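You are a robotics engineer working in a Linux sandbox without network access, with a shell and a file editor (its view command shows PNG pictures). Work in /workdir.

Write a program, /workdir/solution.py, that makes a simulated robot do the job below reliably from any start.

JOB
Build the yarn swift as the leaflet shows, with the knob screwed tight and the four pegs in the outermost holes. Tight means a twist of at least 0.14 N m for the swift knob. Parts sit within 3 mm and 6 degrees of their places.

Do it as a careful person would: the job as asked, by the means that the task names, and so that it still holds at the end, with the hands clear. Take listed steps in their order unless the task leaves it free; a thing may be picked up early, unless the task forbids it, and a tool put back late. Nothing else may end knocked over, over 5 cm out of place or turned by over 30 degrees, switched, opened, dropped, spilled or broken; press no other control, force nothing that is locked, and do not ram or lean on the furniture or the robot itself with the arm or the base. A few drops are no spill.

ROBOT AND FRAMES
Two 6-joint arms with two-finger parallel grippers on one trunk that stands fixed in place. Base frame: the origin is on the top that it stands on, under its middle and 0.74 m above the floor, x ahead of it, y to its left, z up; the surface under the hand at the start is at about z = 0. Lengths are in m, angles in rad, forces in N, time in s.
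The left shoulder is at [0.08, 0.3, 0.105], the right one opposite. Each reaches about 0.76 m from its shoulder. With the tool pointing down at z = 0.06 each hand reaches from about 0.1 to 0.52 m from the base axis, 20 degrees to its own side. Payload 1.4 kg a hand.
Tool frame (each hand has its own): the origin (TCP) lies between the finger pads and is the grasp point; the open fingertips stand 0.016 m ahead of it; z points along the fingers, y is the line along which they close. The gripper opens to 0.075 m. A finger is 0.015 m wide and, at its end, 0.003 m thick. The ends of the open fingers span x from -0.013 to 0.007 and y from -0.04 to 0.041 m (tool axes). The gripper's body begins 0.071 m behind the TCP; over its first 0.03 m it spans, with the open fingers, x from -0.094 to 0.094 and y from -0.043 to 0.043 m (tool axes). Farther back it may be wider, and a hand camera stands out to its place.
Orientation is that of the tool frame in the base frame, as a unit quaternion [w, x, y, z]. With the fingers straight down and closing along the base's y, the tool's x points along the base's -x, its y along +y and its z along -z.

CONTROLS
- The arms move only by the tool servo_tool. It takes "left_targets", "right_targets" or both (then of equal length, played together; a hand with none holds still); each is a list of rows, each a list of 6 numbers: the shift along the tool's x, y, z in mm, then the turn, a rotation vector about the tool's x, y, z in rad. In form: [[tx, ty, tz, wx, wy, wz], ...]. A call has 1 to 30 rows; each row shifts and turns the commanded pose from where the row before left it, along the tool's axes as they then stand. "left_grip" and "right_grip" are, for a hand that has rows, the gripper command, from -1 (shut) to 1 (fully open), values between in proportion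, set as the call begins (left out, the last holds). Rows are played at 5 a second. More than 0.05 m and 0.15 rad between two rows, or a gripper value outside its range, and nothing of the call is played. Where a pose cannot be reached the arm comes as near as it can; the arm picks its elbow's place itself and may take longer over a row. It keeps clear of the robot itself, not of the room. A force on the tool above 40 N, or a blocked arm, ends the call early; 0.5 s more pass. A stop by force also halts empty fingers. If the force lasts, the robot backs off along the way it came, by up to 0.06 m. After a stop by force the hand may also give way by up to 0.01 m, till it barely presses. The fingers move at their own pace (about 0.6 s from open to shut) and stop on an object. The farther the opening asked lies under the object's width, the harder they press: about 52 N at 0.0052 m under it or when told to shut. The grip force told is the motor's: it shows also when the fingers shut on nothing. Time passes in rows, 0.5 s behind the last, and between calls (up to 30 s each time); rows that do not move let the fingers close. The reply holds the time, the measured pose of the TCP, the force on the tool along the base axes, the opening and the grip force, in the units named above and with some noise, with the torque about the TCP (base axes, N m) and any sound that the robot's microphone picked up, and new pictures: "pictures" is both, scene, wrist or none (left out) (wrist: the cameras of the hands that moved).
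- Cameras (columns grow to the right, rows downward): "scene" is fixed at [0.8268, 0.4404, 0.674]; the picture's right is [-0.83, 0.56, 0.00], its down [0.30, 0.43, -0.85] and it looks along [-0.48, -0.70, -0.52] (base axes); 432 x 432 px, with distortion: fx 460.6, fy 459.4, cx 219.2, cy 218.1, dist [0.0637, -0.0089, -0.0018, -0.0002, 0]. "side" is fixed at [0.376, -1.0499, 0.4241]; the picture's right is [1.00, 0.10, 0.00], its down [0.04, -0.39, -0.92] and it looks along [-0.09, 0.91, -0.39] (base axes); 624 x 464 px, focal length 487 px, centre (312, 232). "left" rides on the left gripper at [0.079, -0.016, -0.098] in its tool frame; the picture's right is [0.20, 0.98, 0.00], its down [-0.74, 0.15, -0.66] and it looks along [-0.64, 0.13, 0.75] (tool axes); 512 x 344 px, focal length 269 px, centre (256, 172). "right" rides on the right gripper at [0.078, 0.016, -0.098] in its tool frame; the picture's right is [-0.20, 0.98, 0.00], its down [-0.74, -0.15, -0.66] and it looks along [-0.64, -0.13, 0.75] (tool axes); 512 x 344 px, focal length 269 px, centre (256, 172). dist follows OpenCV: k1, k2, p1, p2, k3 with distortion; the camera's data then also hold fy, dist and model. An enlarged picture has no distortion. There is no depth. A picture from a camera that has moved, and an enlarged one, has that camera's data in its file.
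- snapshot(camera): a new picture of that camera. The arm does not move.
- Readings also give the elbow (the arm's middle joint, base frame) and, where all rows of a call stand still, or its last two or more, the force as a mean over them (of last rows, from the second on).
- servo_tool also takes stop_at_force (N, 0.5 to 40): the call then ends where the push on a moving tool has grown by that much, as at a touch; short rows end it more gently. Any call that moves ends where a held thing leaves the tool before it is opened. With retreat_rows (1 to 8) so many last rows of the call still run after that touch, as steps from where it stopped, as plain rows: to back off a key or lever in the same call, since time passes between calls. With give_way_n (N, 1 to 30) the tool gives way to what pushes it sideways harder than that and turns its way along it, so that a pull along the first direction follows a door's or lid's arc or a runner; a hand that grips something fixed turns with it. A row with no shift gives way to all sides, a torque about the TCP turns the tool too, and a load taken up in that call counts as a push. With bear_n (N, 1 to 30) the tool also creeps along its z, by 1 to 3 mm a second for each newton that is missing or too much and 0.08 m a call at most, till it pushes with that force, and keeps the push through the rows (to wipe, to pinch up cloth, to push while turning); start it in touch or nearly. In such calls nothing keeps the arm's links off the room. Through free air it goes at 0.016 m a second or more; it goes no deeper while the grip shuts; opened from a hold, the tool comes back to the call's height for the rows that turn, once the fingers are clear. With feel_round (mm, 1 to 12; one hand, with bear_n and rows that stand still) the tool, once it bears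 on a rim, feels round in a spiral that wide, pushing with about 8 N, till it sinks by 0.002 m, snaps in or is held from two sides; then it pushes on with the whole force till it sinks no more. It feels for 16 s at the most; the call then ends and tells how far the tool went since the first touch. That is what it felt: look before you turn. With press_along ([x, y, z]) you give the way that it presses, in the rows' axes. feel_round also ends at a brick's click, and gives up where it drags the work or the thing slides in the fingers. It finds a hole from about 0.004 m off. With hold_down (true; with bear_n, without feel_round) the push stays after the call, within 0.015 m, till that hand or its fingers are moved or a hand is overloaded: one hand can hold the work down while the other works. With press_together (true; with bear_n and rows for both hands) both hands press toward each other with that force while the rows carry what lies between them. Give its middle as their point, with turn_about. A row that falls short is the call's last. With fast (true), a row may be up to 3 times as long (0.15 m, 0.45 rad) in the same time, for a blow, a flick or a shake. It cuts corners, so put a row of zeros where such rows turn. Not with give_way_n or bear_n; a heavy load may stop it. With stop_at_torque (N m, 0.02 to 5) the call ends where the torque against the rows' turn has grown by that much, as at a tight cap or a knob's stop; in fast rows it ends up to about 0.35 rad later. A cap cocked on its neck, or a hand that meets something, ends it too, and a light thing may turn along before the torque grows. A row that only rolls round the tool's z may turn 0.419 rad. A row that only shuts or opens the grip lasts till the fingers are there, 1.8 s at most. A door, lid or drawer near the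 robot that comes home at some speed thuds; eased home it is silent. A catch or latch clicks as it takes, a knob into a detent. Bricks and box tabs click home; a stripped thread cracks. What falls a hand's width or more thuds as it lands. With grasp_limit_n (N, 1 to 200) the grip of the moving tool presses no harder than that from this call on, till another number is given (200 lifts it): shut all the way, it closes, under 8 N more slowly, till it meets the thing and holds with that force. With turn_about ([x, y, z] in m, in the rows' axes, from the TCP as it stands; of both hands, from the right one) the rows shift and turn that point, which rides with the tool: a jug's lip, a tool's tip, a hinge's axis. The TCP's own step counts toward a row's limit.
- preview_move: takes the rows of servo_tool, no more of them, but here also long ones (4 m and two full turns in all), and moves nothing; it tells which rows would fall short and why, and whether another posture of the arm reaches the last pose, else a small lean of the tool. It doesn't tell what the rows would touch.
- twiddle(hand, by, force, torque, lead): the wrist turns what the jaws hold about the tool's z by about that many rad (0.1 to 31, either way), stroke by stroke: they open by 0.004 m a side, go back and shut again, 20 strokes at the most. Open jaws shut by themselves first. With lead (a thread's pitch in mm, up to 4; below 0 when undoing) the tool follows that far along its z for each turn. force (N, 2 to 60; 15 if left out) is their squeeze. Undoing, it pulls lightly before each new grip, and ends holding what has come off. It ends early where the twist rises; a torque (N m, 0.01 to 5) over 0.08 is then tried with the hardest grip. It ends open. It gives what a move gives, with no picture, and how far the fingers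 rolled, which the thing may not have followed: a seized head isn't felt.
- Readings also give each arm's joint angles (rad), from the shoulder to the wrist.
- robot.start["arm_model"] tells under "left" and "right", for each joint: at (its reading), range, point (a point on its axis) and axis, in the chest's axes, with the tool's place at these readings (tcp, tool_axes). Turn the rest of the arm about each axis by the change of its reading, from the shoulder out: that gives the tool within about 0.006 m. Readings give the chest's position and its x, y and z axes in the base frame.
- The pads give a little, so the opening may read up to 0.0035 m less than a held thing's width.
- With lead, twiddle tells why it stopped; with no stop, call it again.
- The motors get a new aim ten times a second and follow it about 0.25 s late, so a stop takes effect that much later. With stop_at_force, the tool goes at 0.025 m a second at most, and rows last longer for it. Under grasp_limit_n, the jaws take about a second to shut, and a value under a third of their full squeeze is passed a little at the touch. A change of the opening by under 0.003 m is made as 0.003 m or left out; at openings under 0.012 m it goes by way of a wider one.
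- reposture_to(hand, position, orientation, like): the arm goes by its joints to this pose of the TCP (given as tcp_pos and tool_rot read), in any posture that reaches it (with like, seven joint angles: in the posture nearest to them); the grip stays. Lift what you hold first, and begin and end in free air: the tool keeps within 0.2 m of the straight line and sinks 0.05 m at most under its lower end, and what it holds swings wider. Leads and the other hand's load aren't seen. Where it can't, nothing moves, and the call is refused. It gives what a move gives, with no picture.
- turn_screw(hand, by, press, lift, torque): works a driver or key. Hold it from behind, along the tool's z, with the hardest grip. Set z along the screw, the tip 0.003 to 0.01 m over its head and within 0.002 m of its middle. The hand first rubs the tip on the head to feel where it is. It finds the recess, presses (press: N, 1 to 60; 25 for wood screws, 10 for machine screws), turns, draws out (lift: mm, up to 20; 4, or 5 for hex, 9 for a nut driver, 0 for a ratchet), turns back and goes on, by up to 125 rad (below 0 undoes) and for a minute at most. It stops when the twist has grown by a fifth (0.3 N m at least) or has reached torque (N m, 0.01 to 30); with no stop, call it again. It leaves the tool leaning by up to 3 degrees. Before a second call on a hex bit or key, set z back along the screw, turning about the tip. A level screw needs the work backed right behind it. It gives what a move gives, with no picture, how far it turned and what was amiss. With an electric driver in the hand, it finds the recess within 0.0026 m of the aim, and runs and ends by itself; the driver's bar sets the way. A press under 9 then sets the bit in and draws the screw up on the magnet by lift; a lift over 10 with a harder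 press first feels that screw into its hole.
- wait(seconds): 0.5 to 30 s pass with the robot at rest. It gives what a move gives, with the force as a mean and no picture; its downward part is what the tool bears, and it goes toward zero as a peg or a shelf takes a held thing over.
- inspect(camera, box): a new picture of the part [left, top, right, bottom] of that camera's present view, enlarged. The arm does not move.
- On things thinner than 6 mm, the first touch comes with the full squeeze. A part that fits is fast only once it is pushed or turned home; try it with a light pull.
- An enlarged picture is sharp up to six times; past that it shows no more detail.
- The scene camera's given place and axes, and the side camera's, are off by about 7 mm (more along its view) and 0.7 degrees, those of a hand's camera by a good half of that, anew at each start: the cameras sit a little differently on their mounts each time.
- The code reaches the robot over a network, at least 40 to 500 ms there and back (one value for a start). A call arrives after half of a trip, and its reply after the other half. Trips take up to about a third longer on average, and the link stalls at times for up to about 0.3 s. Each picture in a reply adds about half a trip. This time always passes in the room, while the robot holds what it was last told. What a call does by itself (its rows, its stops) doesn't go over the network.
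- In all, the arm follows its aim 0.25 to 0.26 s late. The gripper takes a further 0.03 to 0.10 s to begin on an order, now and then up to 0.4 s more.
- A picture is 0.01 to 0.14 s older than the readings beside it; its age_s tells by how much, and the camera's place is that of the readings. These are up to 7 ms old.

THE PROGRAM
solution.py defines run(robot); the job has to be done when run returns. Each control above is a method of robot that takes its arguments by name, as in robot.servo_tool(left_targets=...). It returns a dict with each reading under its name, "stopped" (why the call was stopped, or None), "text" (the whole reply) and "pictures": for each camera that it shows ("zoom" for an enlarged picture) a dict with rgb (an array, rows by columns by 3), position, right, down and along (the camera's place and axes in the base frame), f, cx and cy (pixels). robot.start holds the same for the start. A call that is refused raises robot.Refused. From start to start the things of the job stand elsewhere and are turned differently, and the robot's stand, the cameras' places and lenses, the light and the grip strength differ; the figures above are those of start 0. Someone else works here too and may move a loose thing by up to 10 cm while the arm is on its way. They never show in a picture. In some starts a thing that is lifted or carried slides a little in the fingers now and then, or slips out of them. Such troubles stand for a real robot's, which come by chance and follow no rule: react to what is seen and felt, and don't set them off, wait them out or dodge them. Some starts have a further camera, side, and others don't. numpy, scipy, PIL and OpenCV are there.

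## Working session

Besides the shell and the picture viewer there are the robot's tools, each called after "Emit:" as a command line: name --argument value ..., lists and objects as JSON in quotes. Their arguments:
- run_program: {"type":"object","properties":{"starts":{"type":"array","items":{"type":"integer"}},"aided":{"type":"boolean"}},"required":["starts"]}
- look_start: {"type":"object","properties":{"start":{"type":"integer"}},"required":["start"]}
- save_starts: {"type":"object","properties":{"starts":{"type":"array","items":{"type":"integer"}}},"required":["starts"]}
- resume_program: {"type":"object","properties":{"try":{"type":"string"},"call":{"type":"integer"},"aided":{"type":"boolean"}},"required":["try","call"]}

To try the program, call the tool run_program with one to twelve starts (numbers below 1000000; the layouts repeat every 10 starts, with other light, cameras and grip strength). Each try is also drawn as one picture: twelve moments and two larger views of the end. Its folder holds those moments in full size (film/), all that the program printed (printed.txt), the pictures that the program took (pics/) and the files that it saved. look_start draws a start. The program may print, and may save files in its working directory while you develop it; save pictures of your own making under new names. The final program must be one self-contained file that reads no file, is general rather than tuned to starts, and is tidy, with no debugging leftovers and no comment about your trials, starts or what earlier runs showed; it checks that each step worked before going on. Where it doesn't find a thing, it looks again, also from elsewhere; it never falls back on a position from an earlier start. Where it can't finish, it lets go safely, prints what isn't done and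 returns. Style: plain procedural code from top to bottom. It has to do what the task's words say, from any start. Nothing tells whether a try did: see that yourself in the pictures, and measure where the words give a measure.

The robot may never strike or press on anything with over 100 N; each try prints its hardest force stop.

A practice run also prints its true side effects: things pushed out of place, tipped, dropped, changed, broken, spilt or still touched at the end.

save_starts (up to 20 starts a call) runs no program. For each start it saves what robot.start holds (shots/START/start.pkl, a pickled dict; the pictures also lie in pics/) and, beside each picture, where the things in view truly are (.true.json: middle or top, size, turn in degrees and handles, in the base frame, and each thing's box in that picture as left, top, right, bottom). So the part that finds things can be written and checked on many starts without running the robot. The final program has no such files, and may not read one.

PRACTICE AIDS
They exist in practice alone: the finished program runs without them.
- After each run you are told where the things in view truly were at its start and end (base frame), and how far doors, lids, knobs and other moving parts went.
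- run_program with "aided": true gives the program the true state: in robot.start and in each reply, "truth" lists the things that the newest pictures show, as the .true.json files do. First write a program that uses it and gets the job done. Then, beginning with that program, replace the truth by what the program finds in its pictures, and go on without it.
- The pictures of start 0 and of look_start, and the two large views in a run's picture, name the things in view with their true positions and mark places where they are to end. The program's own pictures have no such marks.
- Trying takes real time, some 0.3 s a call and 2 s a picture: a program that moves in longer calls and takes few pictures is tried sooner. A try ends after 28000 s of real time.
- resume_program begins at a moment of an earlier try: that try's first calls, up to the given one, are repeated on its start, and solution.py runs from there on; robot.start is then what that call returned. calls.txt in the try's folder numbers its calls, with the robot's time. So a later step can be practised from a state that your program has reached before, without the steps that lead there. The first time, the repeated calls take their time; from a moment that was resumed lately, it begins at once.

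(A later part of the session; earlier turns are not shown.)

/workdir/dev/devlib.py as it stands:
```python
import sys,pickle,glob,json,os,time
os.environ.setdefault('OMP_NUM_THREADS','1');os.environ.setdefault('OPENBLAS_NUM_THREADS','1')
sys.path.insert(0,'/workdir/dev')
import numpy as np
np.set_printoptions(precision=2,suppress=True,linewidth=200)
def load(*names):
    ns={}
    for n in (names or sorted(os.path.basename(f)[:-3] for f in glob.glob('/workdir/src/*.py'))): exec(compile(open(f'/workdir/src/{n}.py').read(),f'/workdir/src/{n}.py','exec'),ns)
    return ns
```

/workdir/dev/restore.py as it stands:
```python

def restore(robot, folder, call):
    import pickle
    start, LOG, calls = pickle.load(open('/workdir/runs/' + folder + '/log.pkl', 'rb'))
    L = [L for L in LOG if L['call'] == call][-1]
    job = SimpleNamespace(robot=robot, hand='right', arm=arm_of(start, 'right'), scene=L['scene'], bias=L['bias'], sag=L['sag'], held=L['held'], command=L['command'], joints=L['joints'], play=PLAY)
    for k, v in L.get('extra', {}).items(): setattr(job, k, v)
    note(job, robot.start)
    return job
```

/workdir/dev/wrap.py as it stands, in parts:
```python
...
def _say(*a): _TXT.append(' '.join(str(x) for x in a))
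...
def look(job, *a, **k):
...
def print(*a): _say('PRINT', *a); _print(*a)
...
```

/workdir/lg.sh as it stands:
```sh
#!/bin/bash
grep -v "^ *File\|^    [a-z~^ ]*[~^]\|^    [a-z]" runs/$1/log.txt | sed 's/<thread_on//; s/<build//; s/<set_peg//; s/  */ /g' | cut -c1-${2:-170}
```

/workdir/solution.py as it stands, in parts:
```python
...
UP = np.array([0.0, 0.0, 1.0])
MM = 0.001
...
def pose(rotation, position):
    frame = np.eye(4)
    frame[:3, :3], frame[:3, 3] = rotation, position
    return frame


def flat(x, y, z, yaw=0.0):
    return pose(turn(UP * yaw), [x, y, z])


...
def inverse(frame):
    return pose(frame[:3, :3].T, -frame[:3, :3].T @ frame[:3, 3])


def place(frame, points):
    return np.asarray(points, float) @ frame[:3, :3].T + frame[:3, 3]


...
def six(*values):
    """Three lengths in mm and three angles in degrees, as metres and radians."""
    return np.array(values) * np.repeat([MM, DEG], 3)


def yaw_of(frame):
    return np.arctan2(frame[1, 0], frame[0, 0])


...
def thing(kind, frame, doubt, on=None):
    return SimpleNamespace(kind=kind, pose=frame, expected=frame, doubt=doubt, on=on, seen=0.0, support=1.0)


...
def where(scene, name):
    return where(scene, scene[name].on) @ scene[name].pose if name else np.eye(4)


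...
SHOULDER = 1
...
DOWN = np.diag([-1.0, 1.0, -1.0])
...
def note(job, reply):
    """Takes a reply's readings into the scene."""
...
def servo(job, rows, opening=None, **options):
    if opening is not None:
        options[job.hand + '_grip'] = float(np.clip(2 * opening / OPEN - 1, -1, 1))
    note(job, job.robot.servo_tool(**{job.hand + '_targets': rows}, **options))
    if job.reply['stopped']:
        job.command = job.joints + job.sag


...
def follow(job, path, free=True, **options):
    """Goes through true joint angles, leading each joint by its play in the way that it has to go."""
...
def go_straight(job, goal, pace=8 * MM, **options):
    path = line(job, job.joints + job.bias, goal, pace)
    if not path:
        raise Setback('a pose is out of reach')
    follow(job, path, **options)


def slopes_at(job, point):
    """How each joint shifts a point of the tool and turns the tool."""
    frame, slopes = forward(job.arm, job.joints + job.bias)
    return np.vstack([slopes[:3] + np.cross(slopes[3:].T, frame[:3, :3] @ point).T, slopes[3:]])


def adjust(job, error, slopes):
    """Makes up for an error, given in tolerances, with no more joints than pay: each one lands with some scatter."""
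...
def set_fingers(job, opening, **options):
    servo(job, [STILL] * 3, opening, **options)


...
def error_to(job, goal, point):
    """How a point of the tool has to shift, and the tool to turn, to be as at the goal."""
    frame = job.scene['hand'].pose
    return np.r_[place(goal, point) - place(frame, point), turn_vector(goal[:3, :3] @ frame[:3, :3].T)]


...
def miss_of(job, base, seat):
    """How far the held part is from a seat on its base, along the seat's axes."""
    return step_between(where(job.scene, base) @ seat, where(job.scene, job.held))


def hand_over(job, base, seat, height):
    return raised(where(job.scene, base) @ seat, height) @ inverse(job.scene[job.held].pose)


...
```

```bash
cd /workdir && ./lg.sh 018_start0 150 | tail -60; python dev/ov.py runs/018_start0 /tmp/o.png 1.5 -6 -5 -4 -3 -2 -1
```

```text
#25 c75 lower [cross foot] w35.5 F[1. 1. 4.] [ 0.14 -0.14 1.28 -0.03 0.18 0.11] 
#26 c78 let_go [None] w49.5 F[-0. 1. -3.] {'upper arm': (13, 0.46), 'foot': (45, 0.09)}
#27 c82 pick [None] w64.5 F[-0. 0. 2.] g[ -0.49 1.1 -22.4 -0.57 0.75 -0.08] 
#28 c84 pick [None] w64.5 F[-1. -1. 2.] g[ -0.4 0.43 -11.1 0. 0.1 0.22] 
#29 c87 pick [None] w42.6 F[-0. -0. 3.] g[-0.13 -0.04 0.07 0.22 -0.13 -0.15] 
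#30 c89 pick [spacer] w42.6 F[-0. 0. -2.] g[ 0.23 -0.02 -0.32 0.29 -0.15 -0.14] 
#31 c91 carry_to [spacer] w42.6 F[ 3. -1. 1.] [-1.25 -1.64 55.4 0.02 -1.46 -0.23] 
#32 c93 push_in [spacer] w42.6 F[0. 2. 1.] [ 2.58 1.29 42.69 -0.22 -0.32 0.48] dips0 
#33 c95 push_in [spacer] w42.6 F[0. 1. 2.] [-1.77 -0.74 42.36 -0.68 0.65 -0.45] dips0 
#34 c97 push_in [spacer] w42.6 F[4. 0. 2.] [ 2.07 1.66 43.45 0.28 -0.63 -0.17] dips0 
#35 c99 push_in [spacer] w42.6 F[0. 1. 1.] [-1.3 -0.76 43.22 -0.43 0.27 -0.05] dips0 
#36 c101 push_in [spacer] w42.6 F[0. 0. 1.] [ 1.65 1.14 42.51 0.05 -0.43 0.1 ] dips0 
#37 c103 push_in [spacer] w42.6 F[1. 0. 2.] [-1.14 -1.03 42.96 -0.33 0.21 0.45] dips0 
#38 c105 push_in [spacer] w42.6 F[-3. 2. -2.] [-0.12 -0.37 43.26 -0.3 0.15 0.32] dips0 
#39 c107 push_in [spacer] w42.6 F[-3. 2. -3.] [ 0.16 -0.18 43.53 -0.3 0.03 0.31] dips0 
#40 c109 push_in [spacer] w42.6 F[-3. 2. -3.] [ 0.4 0.27 43.72 -0.25 0.1 -0.17] dips0 
#41 c111 push_in [spacer] w42.6 F[-2. 2. -1.] [-0.06 -0.1 38.22 -1.57 1.66 -0.49] dips1 
#42 c113 lower [spacer] w42.6 F[3. 1. 1.] [ 0.64 0.07 36.09 0.18 -0.15 0.21] 
#43 c115 lower [spacer] w42.6 F[ 0. -1. 2.] [-0.14 -0.14 27.69 0.25 -0.19 -0.22] 
#44 c117 lower [spacer] w42.6 F[-0. -1. 2.] [ 0.22 -0.43 18.2 -0.1 -0.26 -0.09] 
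#45 c119 lower [spacer] w42.6 F[1. 1. 3.] [-0.51 -0.2 9.4 -0.02 -0.02 0.14] 
#46 c121 lower [spacer] w42.6 F[-1. 2. 2.] [ 0. 0.48 0.24 0.34 -0.52 0.13] 
#47 c124 let_go [None] w56.7 F[-0. 1. -2.] 
#48 c127 pick [None] w49.7 F[0. 1. 1.] g[ -0.3 -0.9 -30.51 -0.19 -0.09 0.44] {'cross foot': (21, 0.11)}
#49 c129 pick [None] w49.7 F[-1. -1. 2.] g[ -0.53 0.62 -18.71 -0.15 -0.09 0.2 ] {'cross foot': (24, 0.08), 'spacer': (17, 0.47)}
#50 c132 pick [None] w29.6 F[-1. -1. 3.] g[ 0.16 -0.06 1.05 -0.18 -0.08 0.13] 
#51 c134 pick [lower arm] w29.6 F[-1. -1. -4.] g[-0.04 -0.19 1.34 -0.3 -0.09 0.13] {'spacer': (19, 0.47)}
#52 c136 carry_to [lower arm] w29.6 F[ 0. -1. -0.] [ 2.96 -0.29 39.91 0.51 -0.92 0.44] 
#53 c138 push_in [lower arm] w29.6 F[ 1. -2. 0.] [ 1.3 1.27 31.41 0.12 -0.19 -0.17] dips0 {'lower arm': (198, 0.57)}
#54 c140 push_in [lower arm] w29.6 F[-1. -0. 0.] [ 0.55 -0.03 29.96 0.04 -0.01 0.62] dips0 {'lower arm': (198, 0.59)}
#55 c142 push_in [lower arm] w29.6 F[-0. 0. 0.] [-0.65 -0.72 25.79 -0.83 1.45 0.69] dips1 
#56 c144 lower [lower arm] w29.6 F[4. 1. 0.] [ 0.41 -0.71 25.01 0.05 0.01 0. ] 
#57 c146 lower [lower arm] w29.6 F[ 1. -2. 5.] [-0.03 -0.45 20.05 -0.12 -0.01 -0.15] 
#58 c148 lower [lower arm] w29.6 F[0. 1. 1.] [ 0.09 -0.82 13.04 -0.32 0.17 0.02] 
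#59 c150 lower [lower arm] w29.6 F[-0. -1. 1.] [-0.09 -0.65 5.89 -0.17 -0.15 0.05] 
#60 c152 lower [lower arm] w29.6 F[-0. 0. 3.] [-0.38 -0.42 0.18 -0.11 -0.24 0. ] {'spacer': (29, 0.52)}
#61 c155 let_go [None] w43.6 F[ 1. 2. -4.] {'spacer': (34, 0.59)}
#62 c159 pick [None] w49.7 F[ 1. -1. 2.] g[ -0.46 0.29 -34.06 0.33 0.34 0.23] 
#63 c161 pick [None] w49.7 F[-0. 1. 2.] g[ -1.27 -1.1 -19.87 0.46 -0.03 -0.29] 
#64 c165 pick [None] w29.8 F[-2. 1. 3.] g[-0.03 -0.1 0.54 0.13 -0.32 -0.08] 
#65 c167 pick [upper arm] w29.8 F[-0. 0. -4.] g[-0.16 -0.09 0.68 0.11 -0.36 -0.2 ] 
#66 c169 carry_to [upper arm] w29.8 F[ 2. -0. 1.] [ 2.14 -0.82 42.67 -0.54 -0.85 0.07] 
#67 c171 push_in [upper arm] w29.8 F[-0. 0. 0.] [ 0.45 -0.55 21.63 -0.12 -0.04 -0.18] dips0 
#68 c173 push_in [upper arm] w29.8 F[-0. 0. -0.] [-1.25 0.46 14.91 1.25 1.94 -0.19] dips1 
#69 c175 lower [upper arm] w29.8 F[ 3. -0. 0.] [-0.86 0.05 15.74 -0.18 -0.21 0.03] {'foot': (12, 0.43)}
#70 c177 lower [upper arm] w29.8 F[ 1. -0. 5.] [-0.4 0.15 12.36 -0.34 0.08 0.06] {'foot': (13, 0.45)}
#71 c179 lower [upper arm] w29.6 F[-0. 2. 8.] [-0.4 0.11 12.14 -0.33 0.22 -0.04] {'foot': (13, 0.45)}
#72 c181 lower [upper arm] w29.6 F[-3. 1. -4.] [-0.3 0.81 12.38 0.94 0.13 0.32] {'foot': (13, 0.44)}
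#73 c183 lower [upper arm] w29.6 F[ 1. -1. 0.] [-1.43 0.46 5.62 -0.08 -0.34 -0.02] {'foot': (14, 0.44)}
#74 c185 lower [upper arm] w29.6 F[-0. -1. 6.] [-0.92 0.45 1.84 -0.16 0.1 -0.22] {'foot': (15, 0.45)}
#75 c188 let_go [None] w43.7 F[-1. -0. -2.] 
#76 c191 pick<screw_knob [None] w51.7 F[ 1. -0. 2.] g[ 0.56 2.96 -33.74 0.41 0.49 0.47] {'cross foot': (31, 0.46)}
#77 c193 pick<screw_knob [None] w51.7 F[-2. 0. 2.] g[ -0.16 0.77 -18.8 -0.13 0.14 -0.12] {'cross foot': (35, 0.49)}
#78 c196 pick<screw_knob [None] w30.8 F[0. 3. 6.] g[-0.63 -0.32 0.7 -0.02 -0.01 -0.04] 
#79 c198 pick<screw_knob [knob] w30.8 F[-1. 0. -2.] g[ 0.71 0.1 -0.58 0.08 -1.04 -0.05] {'cross foot': (33, 0.43)}
#80 c200 carry_to<screw_knob [knob] w30.8 F[2. 1. 2.] [-2.66 0.27 26.05 0.71 -0.8 -0.18] {'foot': (16, 0.46)}
Traceback (most recent call last):
KeyError: 'stop here'

PRINT KeyError: 'stop here'
```

View /tmp/o.png

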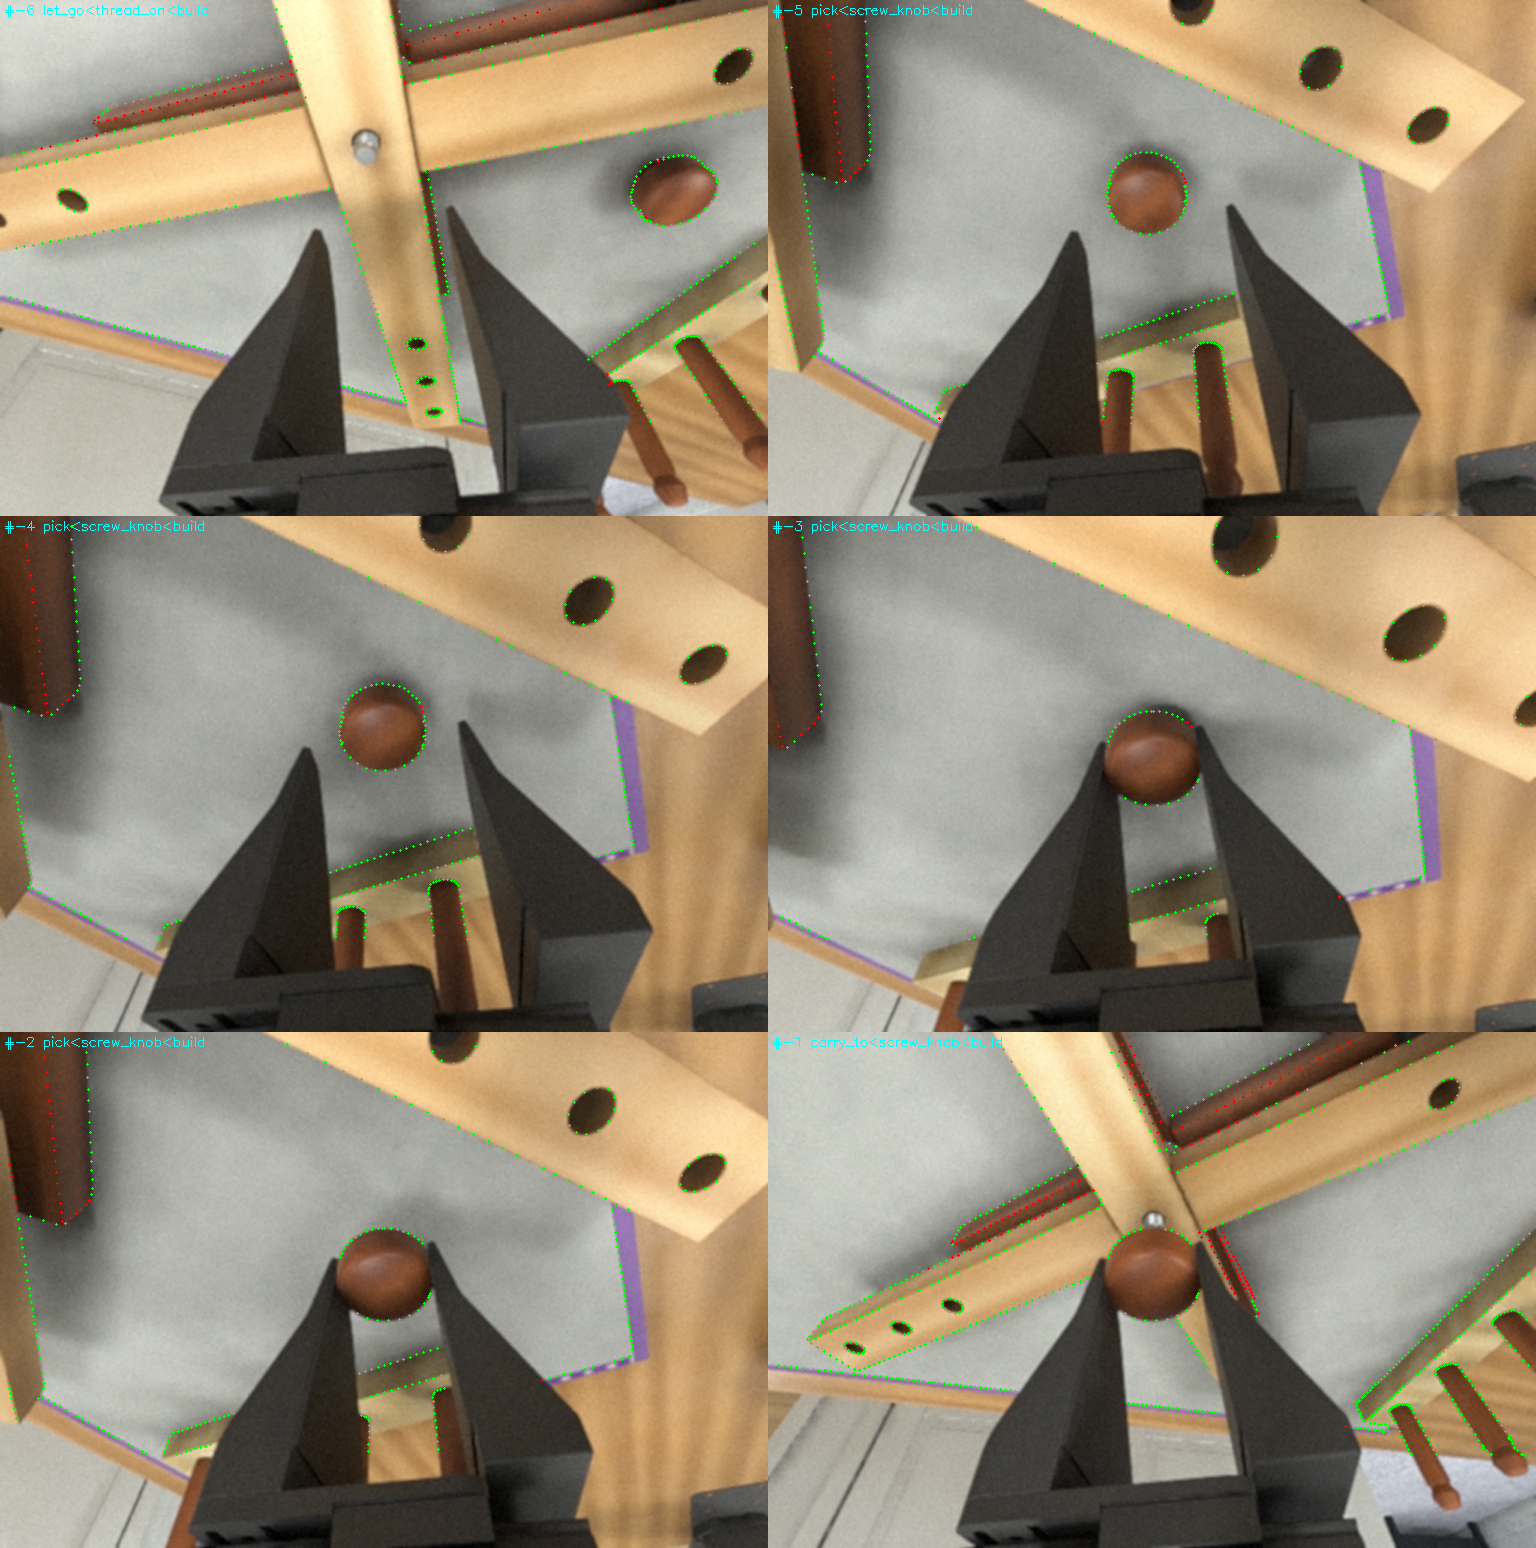

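```bash
cd /workdir && cat > dev/exp2.py <<'E'

def aim(job, base, seat, mouth, entry):
    hover = 2.3 * MM
    go_straight(job, hand_over(job, base, seat, mouth + hover + MM))
    for _ in range(20):
        look(job, base, job.held)
        point = place(job.scene[job.held].pose, UP * entry)
        error = error_to(job, hand_over(job, base, seat, mouth), point)
        height, slopes = -error[2], slopes_at(job, point)
        weights = np.eye(6)
        weights[:2, 2] = -slopes[:2, SHOULDER] / slopes[2, SHOULDER]
        weights /= six(0.55, 0.55, 2, 1.3, 1.3, 1.2)[:, None]
        error = weights @ error + [0, 0, hover * weights[2, 2], 0, 0, 0]
        if max(np.linalg.norm(error[:2]), *np.abs(error[2:])) < 1:
            dip = np.eye(6)[SHOULDER] * -(height + 3.5 * MM) / slopes[2, SHOULDER]
            follow(job, [job.joints + job.bias + dip * share for share in (0.25, 0.5, 0.75, 1)], free=False)
            look(job, base, job.held)
            return
        adjust(job, error, weights @ slopes)

def run(robot):
    job = restore(robot, '018_start0', 200)
    base = 'foot'
    seat = flat(0, 0, 50 * MM, yaw_of(inverse(where(job.scene, base)) @ where(job.scene, 'knob')))
    aim(job, base, seat, 11 * MM, 0)
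    go_straight(job, hand_over(job, base, seat, miss_of(job, base, seat)[2] - 3 * MM), 2 * MM, free=False)
    look(job)
E
cat src/*.py dev/restore.py dev/exp2.py dev/wrap.py > solution.py
```

```text
(no output)
```

Emit:
resume_program --try "018_start0" --call 200 --aided true

```text
start 0: the program ran to its end; ended at 348 s after 16 calls; force stops 0; side effects: sw knob is still touched; picture: runs/019_start0/film.png
truly, at the start (base frame, m): swift foot middle [0.233, -0.35, 0.038], turned 90.0 degrees; cross foot middle [0.258, -0.59, 0.018], turned -180.0 degrees; nylon spacer middle [0.178, -0.515, 0.014], turned -90.0 degrees; swift arm middle [0.363, -0.335, 0.017], turned 90.0 degrees; swift arm middle [0.426, -0.335, 0.017], turned 90.0 degrees; yarn peg middle [0.388, -0.075, 0.056], turned -90.0 degrees; yarn peg middle [0.333, -0.075, 0.056], turned -90.0 degrees; yarn peg middle [0.278, -0.075, 0.056], turned -90.0 degrees; yarn peg middle [0.223, -0.075, 0.056], turned -90.0 degrees; swift knob middle [0.208, -0.175, 0.02], turned -90.0 degrees; swift parts board middle [0.288, -0.35, 0.013], turned 90.0 degrees
truly, at the end (base frame, m): swift foot middle [0.234, -0.319, 0.038], turned 130.0 degrees; cross foot middle [0.234, -0.32, 0.018], turned -140.0 degrees; nylon spacer middle [0.234, -0.319, 0.034], turned -35.0 degrees; swift arm middle [0.234, -0.32, 0.049], turned 129.0 degrees; swift arm middle [0.235, -0.32, 0.049], turned 39.0 degrees; yarn peg middle [0.388, -0.075, 0.056], turned -90.0 degrees; yarn peg middle [0.333, -0.075, 0.056], turned -90.0 degrees; yarn peg middle [0.278, -0.075, 0.056], turned -90.0 degrees; yarn peg middle [0.223, -0.075, 0.056], turned -90.0 degrees; swift knob middle [0.234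, -0.319, 0.079], turned -141.0 degrees; swift parts board middle [0.288, -0.35, 0.013], turned 90.0 degrees; yarn swift leaflet middle [-0.141, -0.308, 0.133], turned 95.0 degrees
```

```bash
cd /workdir && ./lg.sh 019_start0 150 | tail -60; python - <<'E'
import pickle
st,L,calls=pickle.load(open('runs/019_start0/log.pkl','rb'))
for t in L[-1]['truth']:
    if 'knob' in str(t) or 'foot' in str(t): print(t)
E
```

```text
#0 c2 aim [knob] w30.8 F[-0. -2. 2.] [ 2.07 -2.78 13.89 -0.17 -0.67 -0.22] {'foot': (12, 0.47)}
#1 c4 aim [knob] w30.8 F[ 1. -2. 0.] [-1.82 1.32 12.3 0.51 1.18 0.16] {'foot': (26, 0.35)}
#2 c6 aim [knob] w30.8 F[ 1. -1. 1.] [ 3.17 -0.85 13.83 -0.43 -0.67 0.46] {'foot': (12, 0.46)}
#3 c8 aim [knob] w30.8 F[-1. 1. 2.] [-0.68 0.39 12.74 0.14 0.69 0.62] {'foot': (27, 0.35)}
#4 c10 aim [knob] w30.8 F[-3. 1. -2.] [-0.21 -0.29 13.37 0.15 0.66 0.91] {'foot': (26, 0.34)}
#5 c12 aim [knob] w30.8 F[-4. 0. -2.] [ 1.06 -0.27 14.68 0.05 0.41 -0.04] {'foot': (19, 0.46)}
#6 c14 aim [knob] w30.8 F[-4. 1. -0.] [-0.64 0.86 8.39 1.12 2.55 -0.23] {'foot': (25, 0.37)}
#7 c16 [knob] w30.7 F[4. 3. 5.] [ 0.22 0.63 7.92 0.04 0.22 -0.05] {'foot': (24, 0.39)}
{'name': 'swift foot', 'centre': [0.234, -0.319, 0.038], 'size': [0.22, 0.036, 0.06], 'yaw': 130.0, 'tilt': 0, 'foot_top_z': [0.008, 0.069]}
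{'name': 'cross foot', 'centre': [0.234, -0.32, 0.018], 'size': [0.22, 0.036, 0.02], 'yaw': -140.0, 'tilt': 180, 'foot_top_z': [0.008, 0.028]}
{'name': 'nylon spacer', 'centre': [0.234, -0.319, 0.034], 'size': [0.044, 0.042, 0.012], 'yaw': -35.0, 'tilt': 0, 'foot_top_z': [0.028, 0.04]}
{'name': 'swift arm', 'centre': [0.234, -0.32, 0.049], 'size': [0.4, 0.03, 0.018], 'yaw': 129.0, 'tilt': 0, 'foot_top_z': [0.04, 0.058]}
{'name': 'swift arm', 'centre': [0.235, -0.32, 0.049], 'size': [0.4, 0.03, 0.018], 'yaw': 39.0, 'tilt': 180, 'foot_top_z': [0.04, 0.058]}
{'name': 'yarn peg', 'centre': [0.388, -0.075, 0.056], 'size': [0.017, 0.017, 0.092], 'yaw': -90.0, 'tilt': 0, 'foot_top_z': [0.01, 0.102]}
{'name': 'yarn peg', 'centre': [0.333, -0.075, 0.056], 'size': [0.017, 0.017, 0.092], 'yaw': -90.0, 'tilt': 0, 'foot_top_z': [0.01, 0.102]}
{'name': 'yarn peg', 'centre': [0.278, -0.075, 0.056], 'size': [0.017, 0.017, 0.092], 'yaw': -90.0, 'tilt': 0, 'foot_top_z': [0.01, 0.102]}
{'name': 'yarn peg', 'centre': [0.223, -0.075, 0.056], 'size': [0.017, 0.017, 0.092], 'yaw': -90.0, 'tilt': 0, 'foot_top_z': [0.01, 0.102]}
{'name': 'swift knob', 'centre': [0.234, -0.319, 0.079], 'size': [0.032, 0.032, 0.023], 'yaw': -141.0, 'tilt': 0, 'foot_top_z': [0.067, 0.09]}
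{'name': 'swift parts board', 'centre': [0.288, -0.35, 0.013], 'size': [0.64, 0.34, 0.026], 'yaw': 90.0, 'tilt': 0, 'foot_top_z': [0.0, 0.026]}
{'name': 'yarn swift leaflet', 'centre': [-0.141, -0.308, 0.133], 'size': [0.42, 0.193, 0.265], 'yaw': 95.0, 'tilt': 0, 'foot_top_z': [0.0, 0.265]}
```

```bash
cd /workdir && tail -3 runs/019_start0/calls.txt | cut -c1-200; cat > dev/exp2.py <<'E'

def run(robot):
    job = restore(robot, '019_start0', 16)
    base = 'foot'
    seat = flat(0, 0, 50 * MM, yaw_of(inverse(where(job.scene, base)) @ where(job.scene, 'knob')))
    _say(job.joints)
    for by in (6.28, 31, 31):
        r = robot.twiddle(hand='right', by=by, force=15, torque=0.2, lead=1.25)
        note(job, r); job.command = job.joints + job.sag
        _say(r['text'], [k for k in r])
        if job.held:
            job.scene['knob'] = thing('knob', inverse(where(job.scene, 'foot')) @ flat(*where(job.scene, 'foot')[:2, 3], 0.066), six(0.4, 0.4, 5, 0.3, 0.3, 0), 'foot')
            job.held = None
        look(job)
        _say(job.joints, job.scene['knob'].pose[:3, 3] * 1000, (inverse(where(job.scene, 'foot')) @ job.scene['hand'].pose)[:3, 3] * 1000)
        _say([t for t in job.reply['truth'] if t['name'] in ('swift knob', 'swift arm', 'swift foot')])
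E
cat src/*.py dev/restore.py dev/exp2.py dev/wrap.py > solution.py
```

```text
214 345.5 s servo_tool
215 347.1 s servo_tool
216 348.0 s servo_tool
```

Emit:
resume_program --try "019_start0" --call 216 --aided true

```text
start 0: the program ran to its end; ended at 524 s after 6 calls; force stops 0; side effects: sw arm high is still touched; picture: runs/020_start0/film.png
truly, at the start (base frame, m): swift foot middle [0.233, -0.35, 0.038], turned 90.0 degrees; cross foot middle [0.258, -0.59, 0.018], turned -180.0 degrees; nylon spacer middle [0.178, -0.515, 0.014], turned -90.0 degrees; swift arm middle [0.363, -0.335, 0.017], turned 90.0 degrees; swift arm middle [0.426, -0.335, 0.017], turned 90.0 degrees; yarn peg middle [0.388, -0.075, 0.056], turned -90.0 degrees; yarn peg middle [0.333, -0.075, 0.056], turned -90.0 degrees; yarn peg middle [0.278, -0.075, 0.056], turned -90.0 degrees; yarn peg middle [0.223, -0.075, 0.056], turned -90.0 degrees; swift knob middle [0.208, -0.175, 0.02], turned -90.0 degrees; swift parts board middle [0.288, -0.35, 0.013], turned 90.0 degrees
truly, at the end (base frame, m): swift foot middle [0.246, -0.334, 0.038], turned 118.0 degrees; cross foot middle [0.245, -0.333, 0.018], turned -151.0 degrees; nylon spacer middle [0.245, -0.334, 0.034], turned -46.0 degrees; swift arm middle [0.245, -0.334, 0.049], turned 131.0 degrees; swift arm middle [0.245, -0.334, 0.049], turned 40.0 degrees; yarn peg middle [0.388, -0.075, 0.056], turned -90.0 degrees; yarn peg middle [0.333, -0.075, 0.056], turned -90.0 degrees; yarn peg middle [0.278, -0.075, 0.056], turned -90.0 degrees; yarn peg middle [0.223, -0.075, 0.056], turned -90.0 degrees; swift knob middle [0.246, -0.334, 0.073], turned -67.0 degrees; swift parts board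 middle [0.288, -0.35, 0.013], turned 90.0 degrees; yarn swift leaflet middle [-0.141, -0.308, 0.133], turned 95.0 degrees
```

```bash
cd /workdir && cat runs/020_start0/log.txt | cut -c1-900
```

```text
[ 0.01 -0.24  2.18  1.17  1.59 -0.45]
   TEXT twiddle ['fingers rolled: 6.283', 'strokes: 4']
clock: 379.5
left_tcp_pos: [0.3969, 0.2945, 0.1154]
left_tool_rot: [-0.007, -0.003, 1.0, -0.005]
left_ft_force: [0.1, -0.5, -0.1]
left_mean force: [-0.12, -0.08, 0.29]
left_torque: [0.04, -0.01, -0.04]
left_width: 0.075
left_grip_force: 0.2
left_joint angles: [0.01, 0.438, 0.0, 1.328, 1.389, 1.56, 0.016]
left_elbow: [0.192, 0.299, 0.3439]
right_tcp_pos: [0.2338, -0.3244, 0.0849]
right_tool_rot: [0.019, -0.314, 0.949, -0.018]
right_ft_force: [-1.6, 0.8, -1.0]
right_mean force: [-2.15, 0.55, -0.99]
right_torque: [0.0, -0.03, 0.05]
right_width: 0.0484
right_grip_force: 0.0
right_joint angles: [0.028, -0.278, 0.0, 2.22, 1.152, 1.595, -0.614]
right_elbow: [0.0079, -0.3011, 0.3589]
chest position: [0.0, -0.0002, 0.105]
chest axes: [[1.0, 0.0, 0.0], [0.0, 1.0, 0.0], [0.0, 0.0, 1.0]]
fingers rolled: 6.283
strokes: 4 ['stopped', 'text', 'clock', 'left_tcp_pos', 'left_tool_rot', 'left_ft_force', 'left_mean force', 'left_torque', 'left_width', 'left_grip_force', 'left_joint angles', 'left_elbow', 'right_tcp_pos', 'right_tool_rot', 'right_ft_force', 'right_mean force', 'right_torque', 'right_width', 'right_grip_force', 'right_joint angles', 'right_elbow', 'chest position', 'chest axes', 'fingers rolled', 'strokes', 'truth', 'pictures']
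#0 c2  [None] w48.4 F[-2.  1. -1.]   {'foot': (52, 0.09)}
[ 0.03 -0.28  2.22  1.15  1.59 -0.61] [ 0.04  0.02 57.45] [-1.64 -4.29 76.62]
[{'name': 'swift foot', 'centre': [0.237, -0.322, 0.038], 'size': [0.22, 0.036, 0.06], 'yaw': 127.0, 'tilt': 0, 'foot_top_z': [0.008, 0.069]}, {'name': 'swift arm', 'centre': [0.238, -0.322, 0.049], 'size': [0.4, 0.03, 0.018], 'yaw': 126.0, 'tilt': 0, 'foot_top_z': [0.04, 0.058]}, {'name': 'swift arm', 'centre': [0.238, -0.322, 0.049], 'size': [0.4, 0.03, 0.018], 'yaw': 36.0, 'tilt': 180, 'foot_top_z': [0.04, 0.058]}, {'name': 'swift knob', 'centre': [0.237, -0.322, 0.077], 'size': [0.032, 0.032, 0.023], 'yaw': -131.0, 'tilt': 0, 'foot_top_z': [0.066, 0.089]}]
   TEXT twiddle ['fingers rolled: 15.184', 'strokes: 6']
clock: 441.2
left_tcp_pos: [0.3969, 0.2945, 0.1154]
left_tool_rot: [-0.007, -0.003, 1.0, -0.005]
left_ft_force: [0.3, -0.5, -0.8]
left_mean force: [0.0, 0.18, 0.02]
left_torque: [-0.02, -0.01, -0.01]
left_width: 0.075
left_grip_force: 0.1
left_joint angles: [0.01, 0.438, 0.0, 1.328, 1.389, 1.56, 0.016]
left_elbow: [0.192, 0.299, 0.3439]
right_tcp_pos: [0.2413, -0.3297, 0.0806]
right_tool_rot: [0.032, 0.744, 0.667, 0.002]
right_ft_force: [2.7, -0.3, 2.0]
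right_mean force: [2.59, -0.23, 0.91]
right_torque: [-0.07, 0.0, 0.05]
right_width: 0.0484
right_grip_force: 0.0
right_joint angles: [-0.372, -0.363, 0.0, 2.292, 1.154, 1.597, 1.307]
right_elbow: [-0.0091, -0.273, 0.3519]
chest position: [0.0, -0.0002, 0.105]
chest axes: [[1.0, 0.0, 0.0], [0.0, 1.0, 0.0], [0.0, 0.0, 1.0]]
fingers rolled: 15.184
strokes: 6 ['stopped', 'text', 'clock', 'left_tcp_pos', 'left_tool_rot', 'left_ft_force', 'left_mean force', 'left_torque', 'left_width', 'left_grip_force', 'left_joint angles', 'left_elbow', 'right_tcp_pos', 'right_tool_rot', 'right_ft_force', 'right_mean force', 'right_torque', 'right_width', 'right_grip_force', 'right_joint angles', 'right_elbow', 'chest position', 'chest axes', 'fingers rolled', 'strokes', 'truth', 'pictures']
#1 c4  [None] w48.4 F[ 2. -2.  1.]   {'lower arm': (87, 0.02), 'foot': (26, 0.12), 'cross foot': (14, 0.12), 'knob': (180, 0.01)}
[-0.37 -0.36  2.29  1.15  1.59  1.31] [ 0.01 -0.01 59.49] [ 6.68  2.   72.46]
[{'name': 'swift foot', 'centre': [0.243, -0.332, 0.038], 'size': [0.22, 0.036, 0.06], 'yaw': 119.0, 'tilt': 0, 'foot_top_z': [0.008, 0.069]}, {'name': 'swift arm', 'centre': [0.243, -0.332, 0.049], 'size': [0.4, 0.03, 0.018], 'yaw': 118.0, 'tilt': 0, 'foot_top_z': [0.04, 0.058]}, {'name': 'swift arm', 'centre': [0.243, -0.332, 0.049], 'size': [0.4, 0.03, 0.018], 'yaw': 29.0, 'tilt': 180, 'foot_top_z': [0.04, 0.058]}, {'name': 'swift knob', 'centre': [0.243, -0.332, 0.074], 'size': [0.032, 0.032, 0.023], 'yaw': 93.0, 'tilt': 0, 'foot_top_z': [0.063, 0.086]}]
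   TEXT twiddle ['fingers rolled: 8.5', 'strokes: 5']
clock: 523.0
left_tcp_pos: [0.3969, 0.2945, 0.1154]
left_tool_rot: [-0.007, -0.003, 1.0, -0.005]
left_ft_force: [-0.7, -0.4, 0.2]
left_mean force: [0.04, -0.1, 0.06]
left_torque: [0.02, 0.01, 0.0]
left_width: 0.075
left_grip_force: 0.0
left_joint angles: [0.01, 0.438, 0.0, 1.328, 1.389, 1.56, 0.016]
left_elbow: [0.192, 0.299, 0.3439]
right_tcp_pos: [0.2484, -0.3388, 0.0748]
right_tool_rot: [0.026, 0.361, 0.932, -0.009]
right_ft_force: [2.8, -1.0, 1.8]
right_mean force: [3.17, -0.37, 2.44]
right_torque: [-0.06, 0.1, 0.03]
right_width: 0.0746
right_grip_force: 0.1
right_joint angles: [-0.284, -0.185, 0.0, 2.185, 1.091, 1.593, 0.454]
right_elbow: [0.033, -0.292, 0.3649]
chest position: [0.0, -0.0002, 0.105]
chest axes: [[1.0, 0.0, 0.0], [0.0, 1.0, 0.0], [0.0, 0.0, 1.0]]
fingers rolled: 8.5
strokes: 5 ['stopped', 'text', 'clock', 'left_tcp_pos', 'left_tool_rot', 'left_ft_force', 'left_mean force', 'left_torque', 'left_width', 'left_grip_force', 'left_joint angles', 'left_elbow', 'right_tcp_pos', 'right_tool_rot', 'right_ft_force', 'right_mean force', 'right_torque', 'right_width', 'right_grip_force', 'right_joint angles', 'right_elbow', 'chest position', 'chest axes', 'fingers rolled', 'strokes', 'truth', 'pictures']
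#2 c6  [None] w74.6 F[ 2. -0.  2.]   {'lower arm': (41, 0.0), 'upper arm': (51, 0.1), 'cross foot': (46, 0.04), 'knob': (221, 0.12)}
[-0.29 -0.19  2.19  1.09  1.59  0.46] [ 0.04 -0.01 61.98] [17.74  1.64 67.21]
[{'name': 'swift foot', 'centre': [0.246, -0.334, 0.038], 'size': [0.22, 0.036, 0.06], 'yaw': 118.0, 'tilt': 0, 'foot_top_z': [0.008, 0.069]}, {'name': 'swift arm', 'centre': [0.245, -0.334, 0.049], 'size': [0.4, 0.03, 0.018], 'yaw': 131.0, 'tilt': 0, 'foot_top_z': [0.04, 0.058]}, {'name': 'swift arm', 'centre': [0.245, -0.334, 0.049], 'size': [0.4, 0.03, 0.018], 'yaw': 40.0, 'tilt': 179, 'foot_top_z': [0.038, 0.06]}, {'name': 'swift knob', 'centre': [0.246, -0.334, 0.073], 'size': [0.032, 0.032, 0.023], 'yaw': -67.0, 'tilt': 0, 'foot_top_z': [0.061, 0.084]}]
```

```bash
cd /workdir && python - <<'E'
import pickle, numpy as np
st,L,calls=pickle.load(open('runs/018_start0/log.pkl','rb'))
print(st['arm_model']['right']['range'])
E
cat > dev/exp2.py <<'E'

def tr(job):
    t = {}
    for x in job.reply['truth']: t.setdefault(x['name'], []).append(x)
    return ' '.join(f"{n[-4:]}{x['centre']}{x['yaw']:.0f}" for n in ('swift foot', 'swift arm', 'swift knob') for x in t.get(n, []))

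def roll(job, angle, pace=0.4, **options):
    count = int(abs(angle) / pace) + 1
    job.command = job.command + np.eye(6)[5] * angle
    servo(job, [[0, 0, 0, 0, 0, angle / count]] * count, **options)

def run(robot):
    job = restore(robot, '019_start0', 16)
    lo, hi = job.arm.limits[5] + [0.25, -0.25]
    height = 9 * MM
    for stroke in range(11):
        before = job.joints[5]
        roll(job, hi - job.joints[5], stop_at_torque=0.15)
        _say('rolled', job.joints[5] - before, job.reply['stopped'], job.reply['right_torque'], job.reply['right_ft_force'], job.joints)
        stopped = job.reply['stopped']
        height -= (job.joints[5] - before) / 2 / np.pi * 1.25 * MM
        job.held = None
        job.scene['knob'] = thing('knob', flat(0, 0, 50 * MM + height), six(0.3, 0.3, 1, 0.3, 0.3, 0), 'foot')
        look(job)
        _say('   ', tr(job))
        set_fingers(job, 42 * MM)
        if stopped: break
        roll(job, lo - job.joints[5])
        for _ in range(4):
            look(job)
            knob = where(job.scene, 'knob')
            goal = flat(*knob[:3, 3], yaw_of(job.scene['hand'].pose) - np.pi) @ pose(DOWN, [0, 0, 24 * MM])
            tolerance = six(0.7, 0.7, 1.5, 1, 1, 10)
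            error = error_to(job, goal, UP * 10 * MM) / tolerance
            _say('   err', error, 'h', job.scene['knob'].pose[2, 3] * 1000 - 50, height * 1000)
            if np.abs(error).max() < 1: break
            adjust(job, error, slopes_at(job, UP * 10 * MM) / tolerance[:, None])
        set_fingers(job, 0)
        follow(job, [job.joints + job.bias + np.eye(6)[SHOULDER] * -2 * MM / slopes_at(job, np.zeros(3))[2, SHOULDER]], free=False)
    look(job)
E
cat src/*.py dev/restore.py dev/exp2.py dev/wrap.py > solution.py
```

```text
[[-2.58309, 3.01942], [-1.53589, 2.05949], [0.0, 0.0], [0.03491, 3.05433], [-1.53589, 1.53589], [0.03491, 3.10669], [-2.05949, 2.05949]]
```

Emit:
resume_program --try "019_start0" --call 216 --aided true

```text
start 0: the program ran to its end; ended at 552 s after 142 calls; force stops 0; side effects: sw knob is still touched; picture: runs/021_start0/film.png
truly, at the start (base frame, m): swift foot middle [0.233, -0.35, 0.038], turned 90.0 degrees; cross foot middle [0.258, -0.59, 0.018], turned -180.0 degrees; nylon spacer middle [0.178, -0.515, 0.014], turned -90.0 degrees; swift arm middle [0.363, -0.335, 0.017], turned 90.0 degrees; swift arm middle [0.426, -0.335, 0.017], turned 90.0 degrees; yarn peg middle [0.388, -0.075, 0.056], turned -90.0 degrees; yarn peg middle [0.333, -0.075, 0.056], turned -90.0 degrees; yarn peg middle [0.278, -0.075, 0.056], turned -90.0 degrees; yarn peg middle [0.223, -0.075, 0.056], turned -90.0 degrees; swift knob middle [0.208, -0.175, 0.02], turned -90.0 degrees; swift parts board middle [0.288, -0.35, 0.013], turned 90.0 degrees
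truly, at the end (base frame, m): swift foot middle [0.241, -0.323, 0.038], turned 126.0 degrees; cross foot middle [0.242, -0.323, 0.018], turned -144.0 degrees; nylon spacer middle [0.242, -0.323, 0.034], turned -39.0 degrees; swift arm middle [0.242, -0.323, 0.049], turned 125.0 degrees; swift arm middle [0.242, -0.323, 0.049], turned 35.0 degrees; yarn peg middle [0.388, -0.075, 0.056], turned -90.0 degrees; yarn peg middle [0.333, -0.075, 0.056], turned -90.0 degrees; yarn peg middle [0.278, -0.075, 0.056], turned -90.0 degrees; yarn peg middle [0.223, -0.075, 0.056], turned -90.0 degrees; swift knob middle [0.241, -0.323, 0.072], turned 160.0 degrees; swift parts board middle [0.288, -0.35, 0.013], turned 90.0 degrees; yarn swift leaflet middle [-0.141, -0.308, 0.133], turned 95.0 degrees
```

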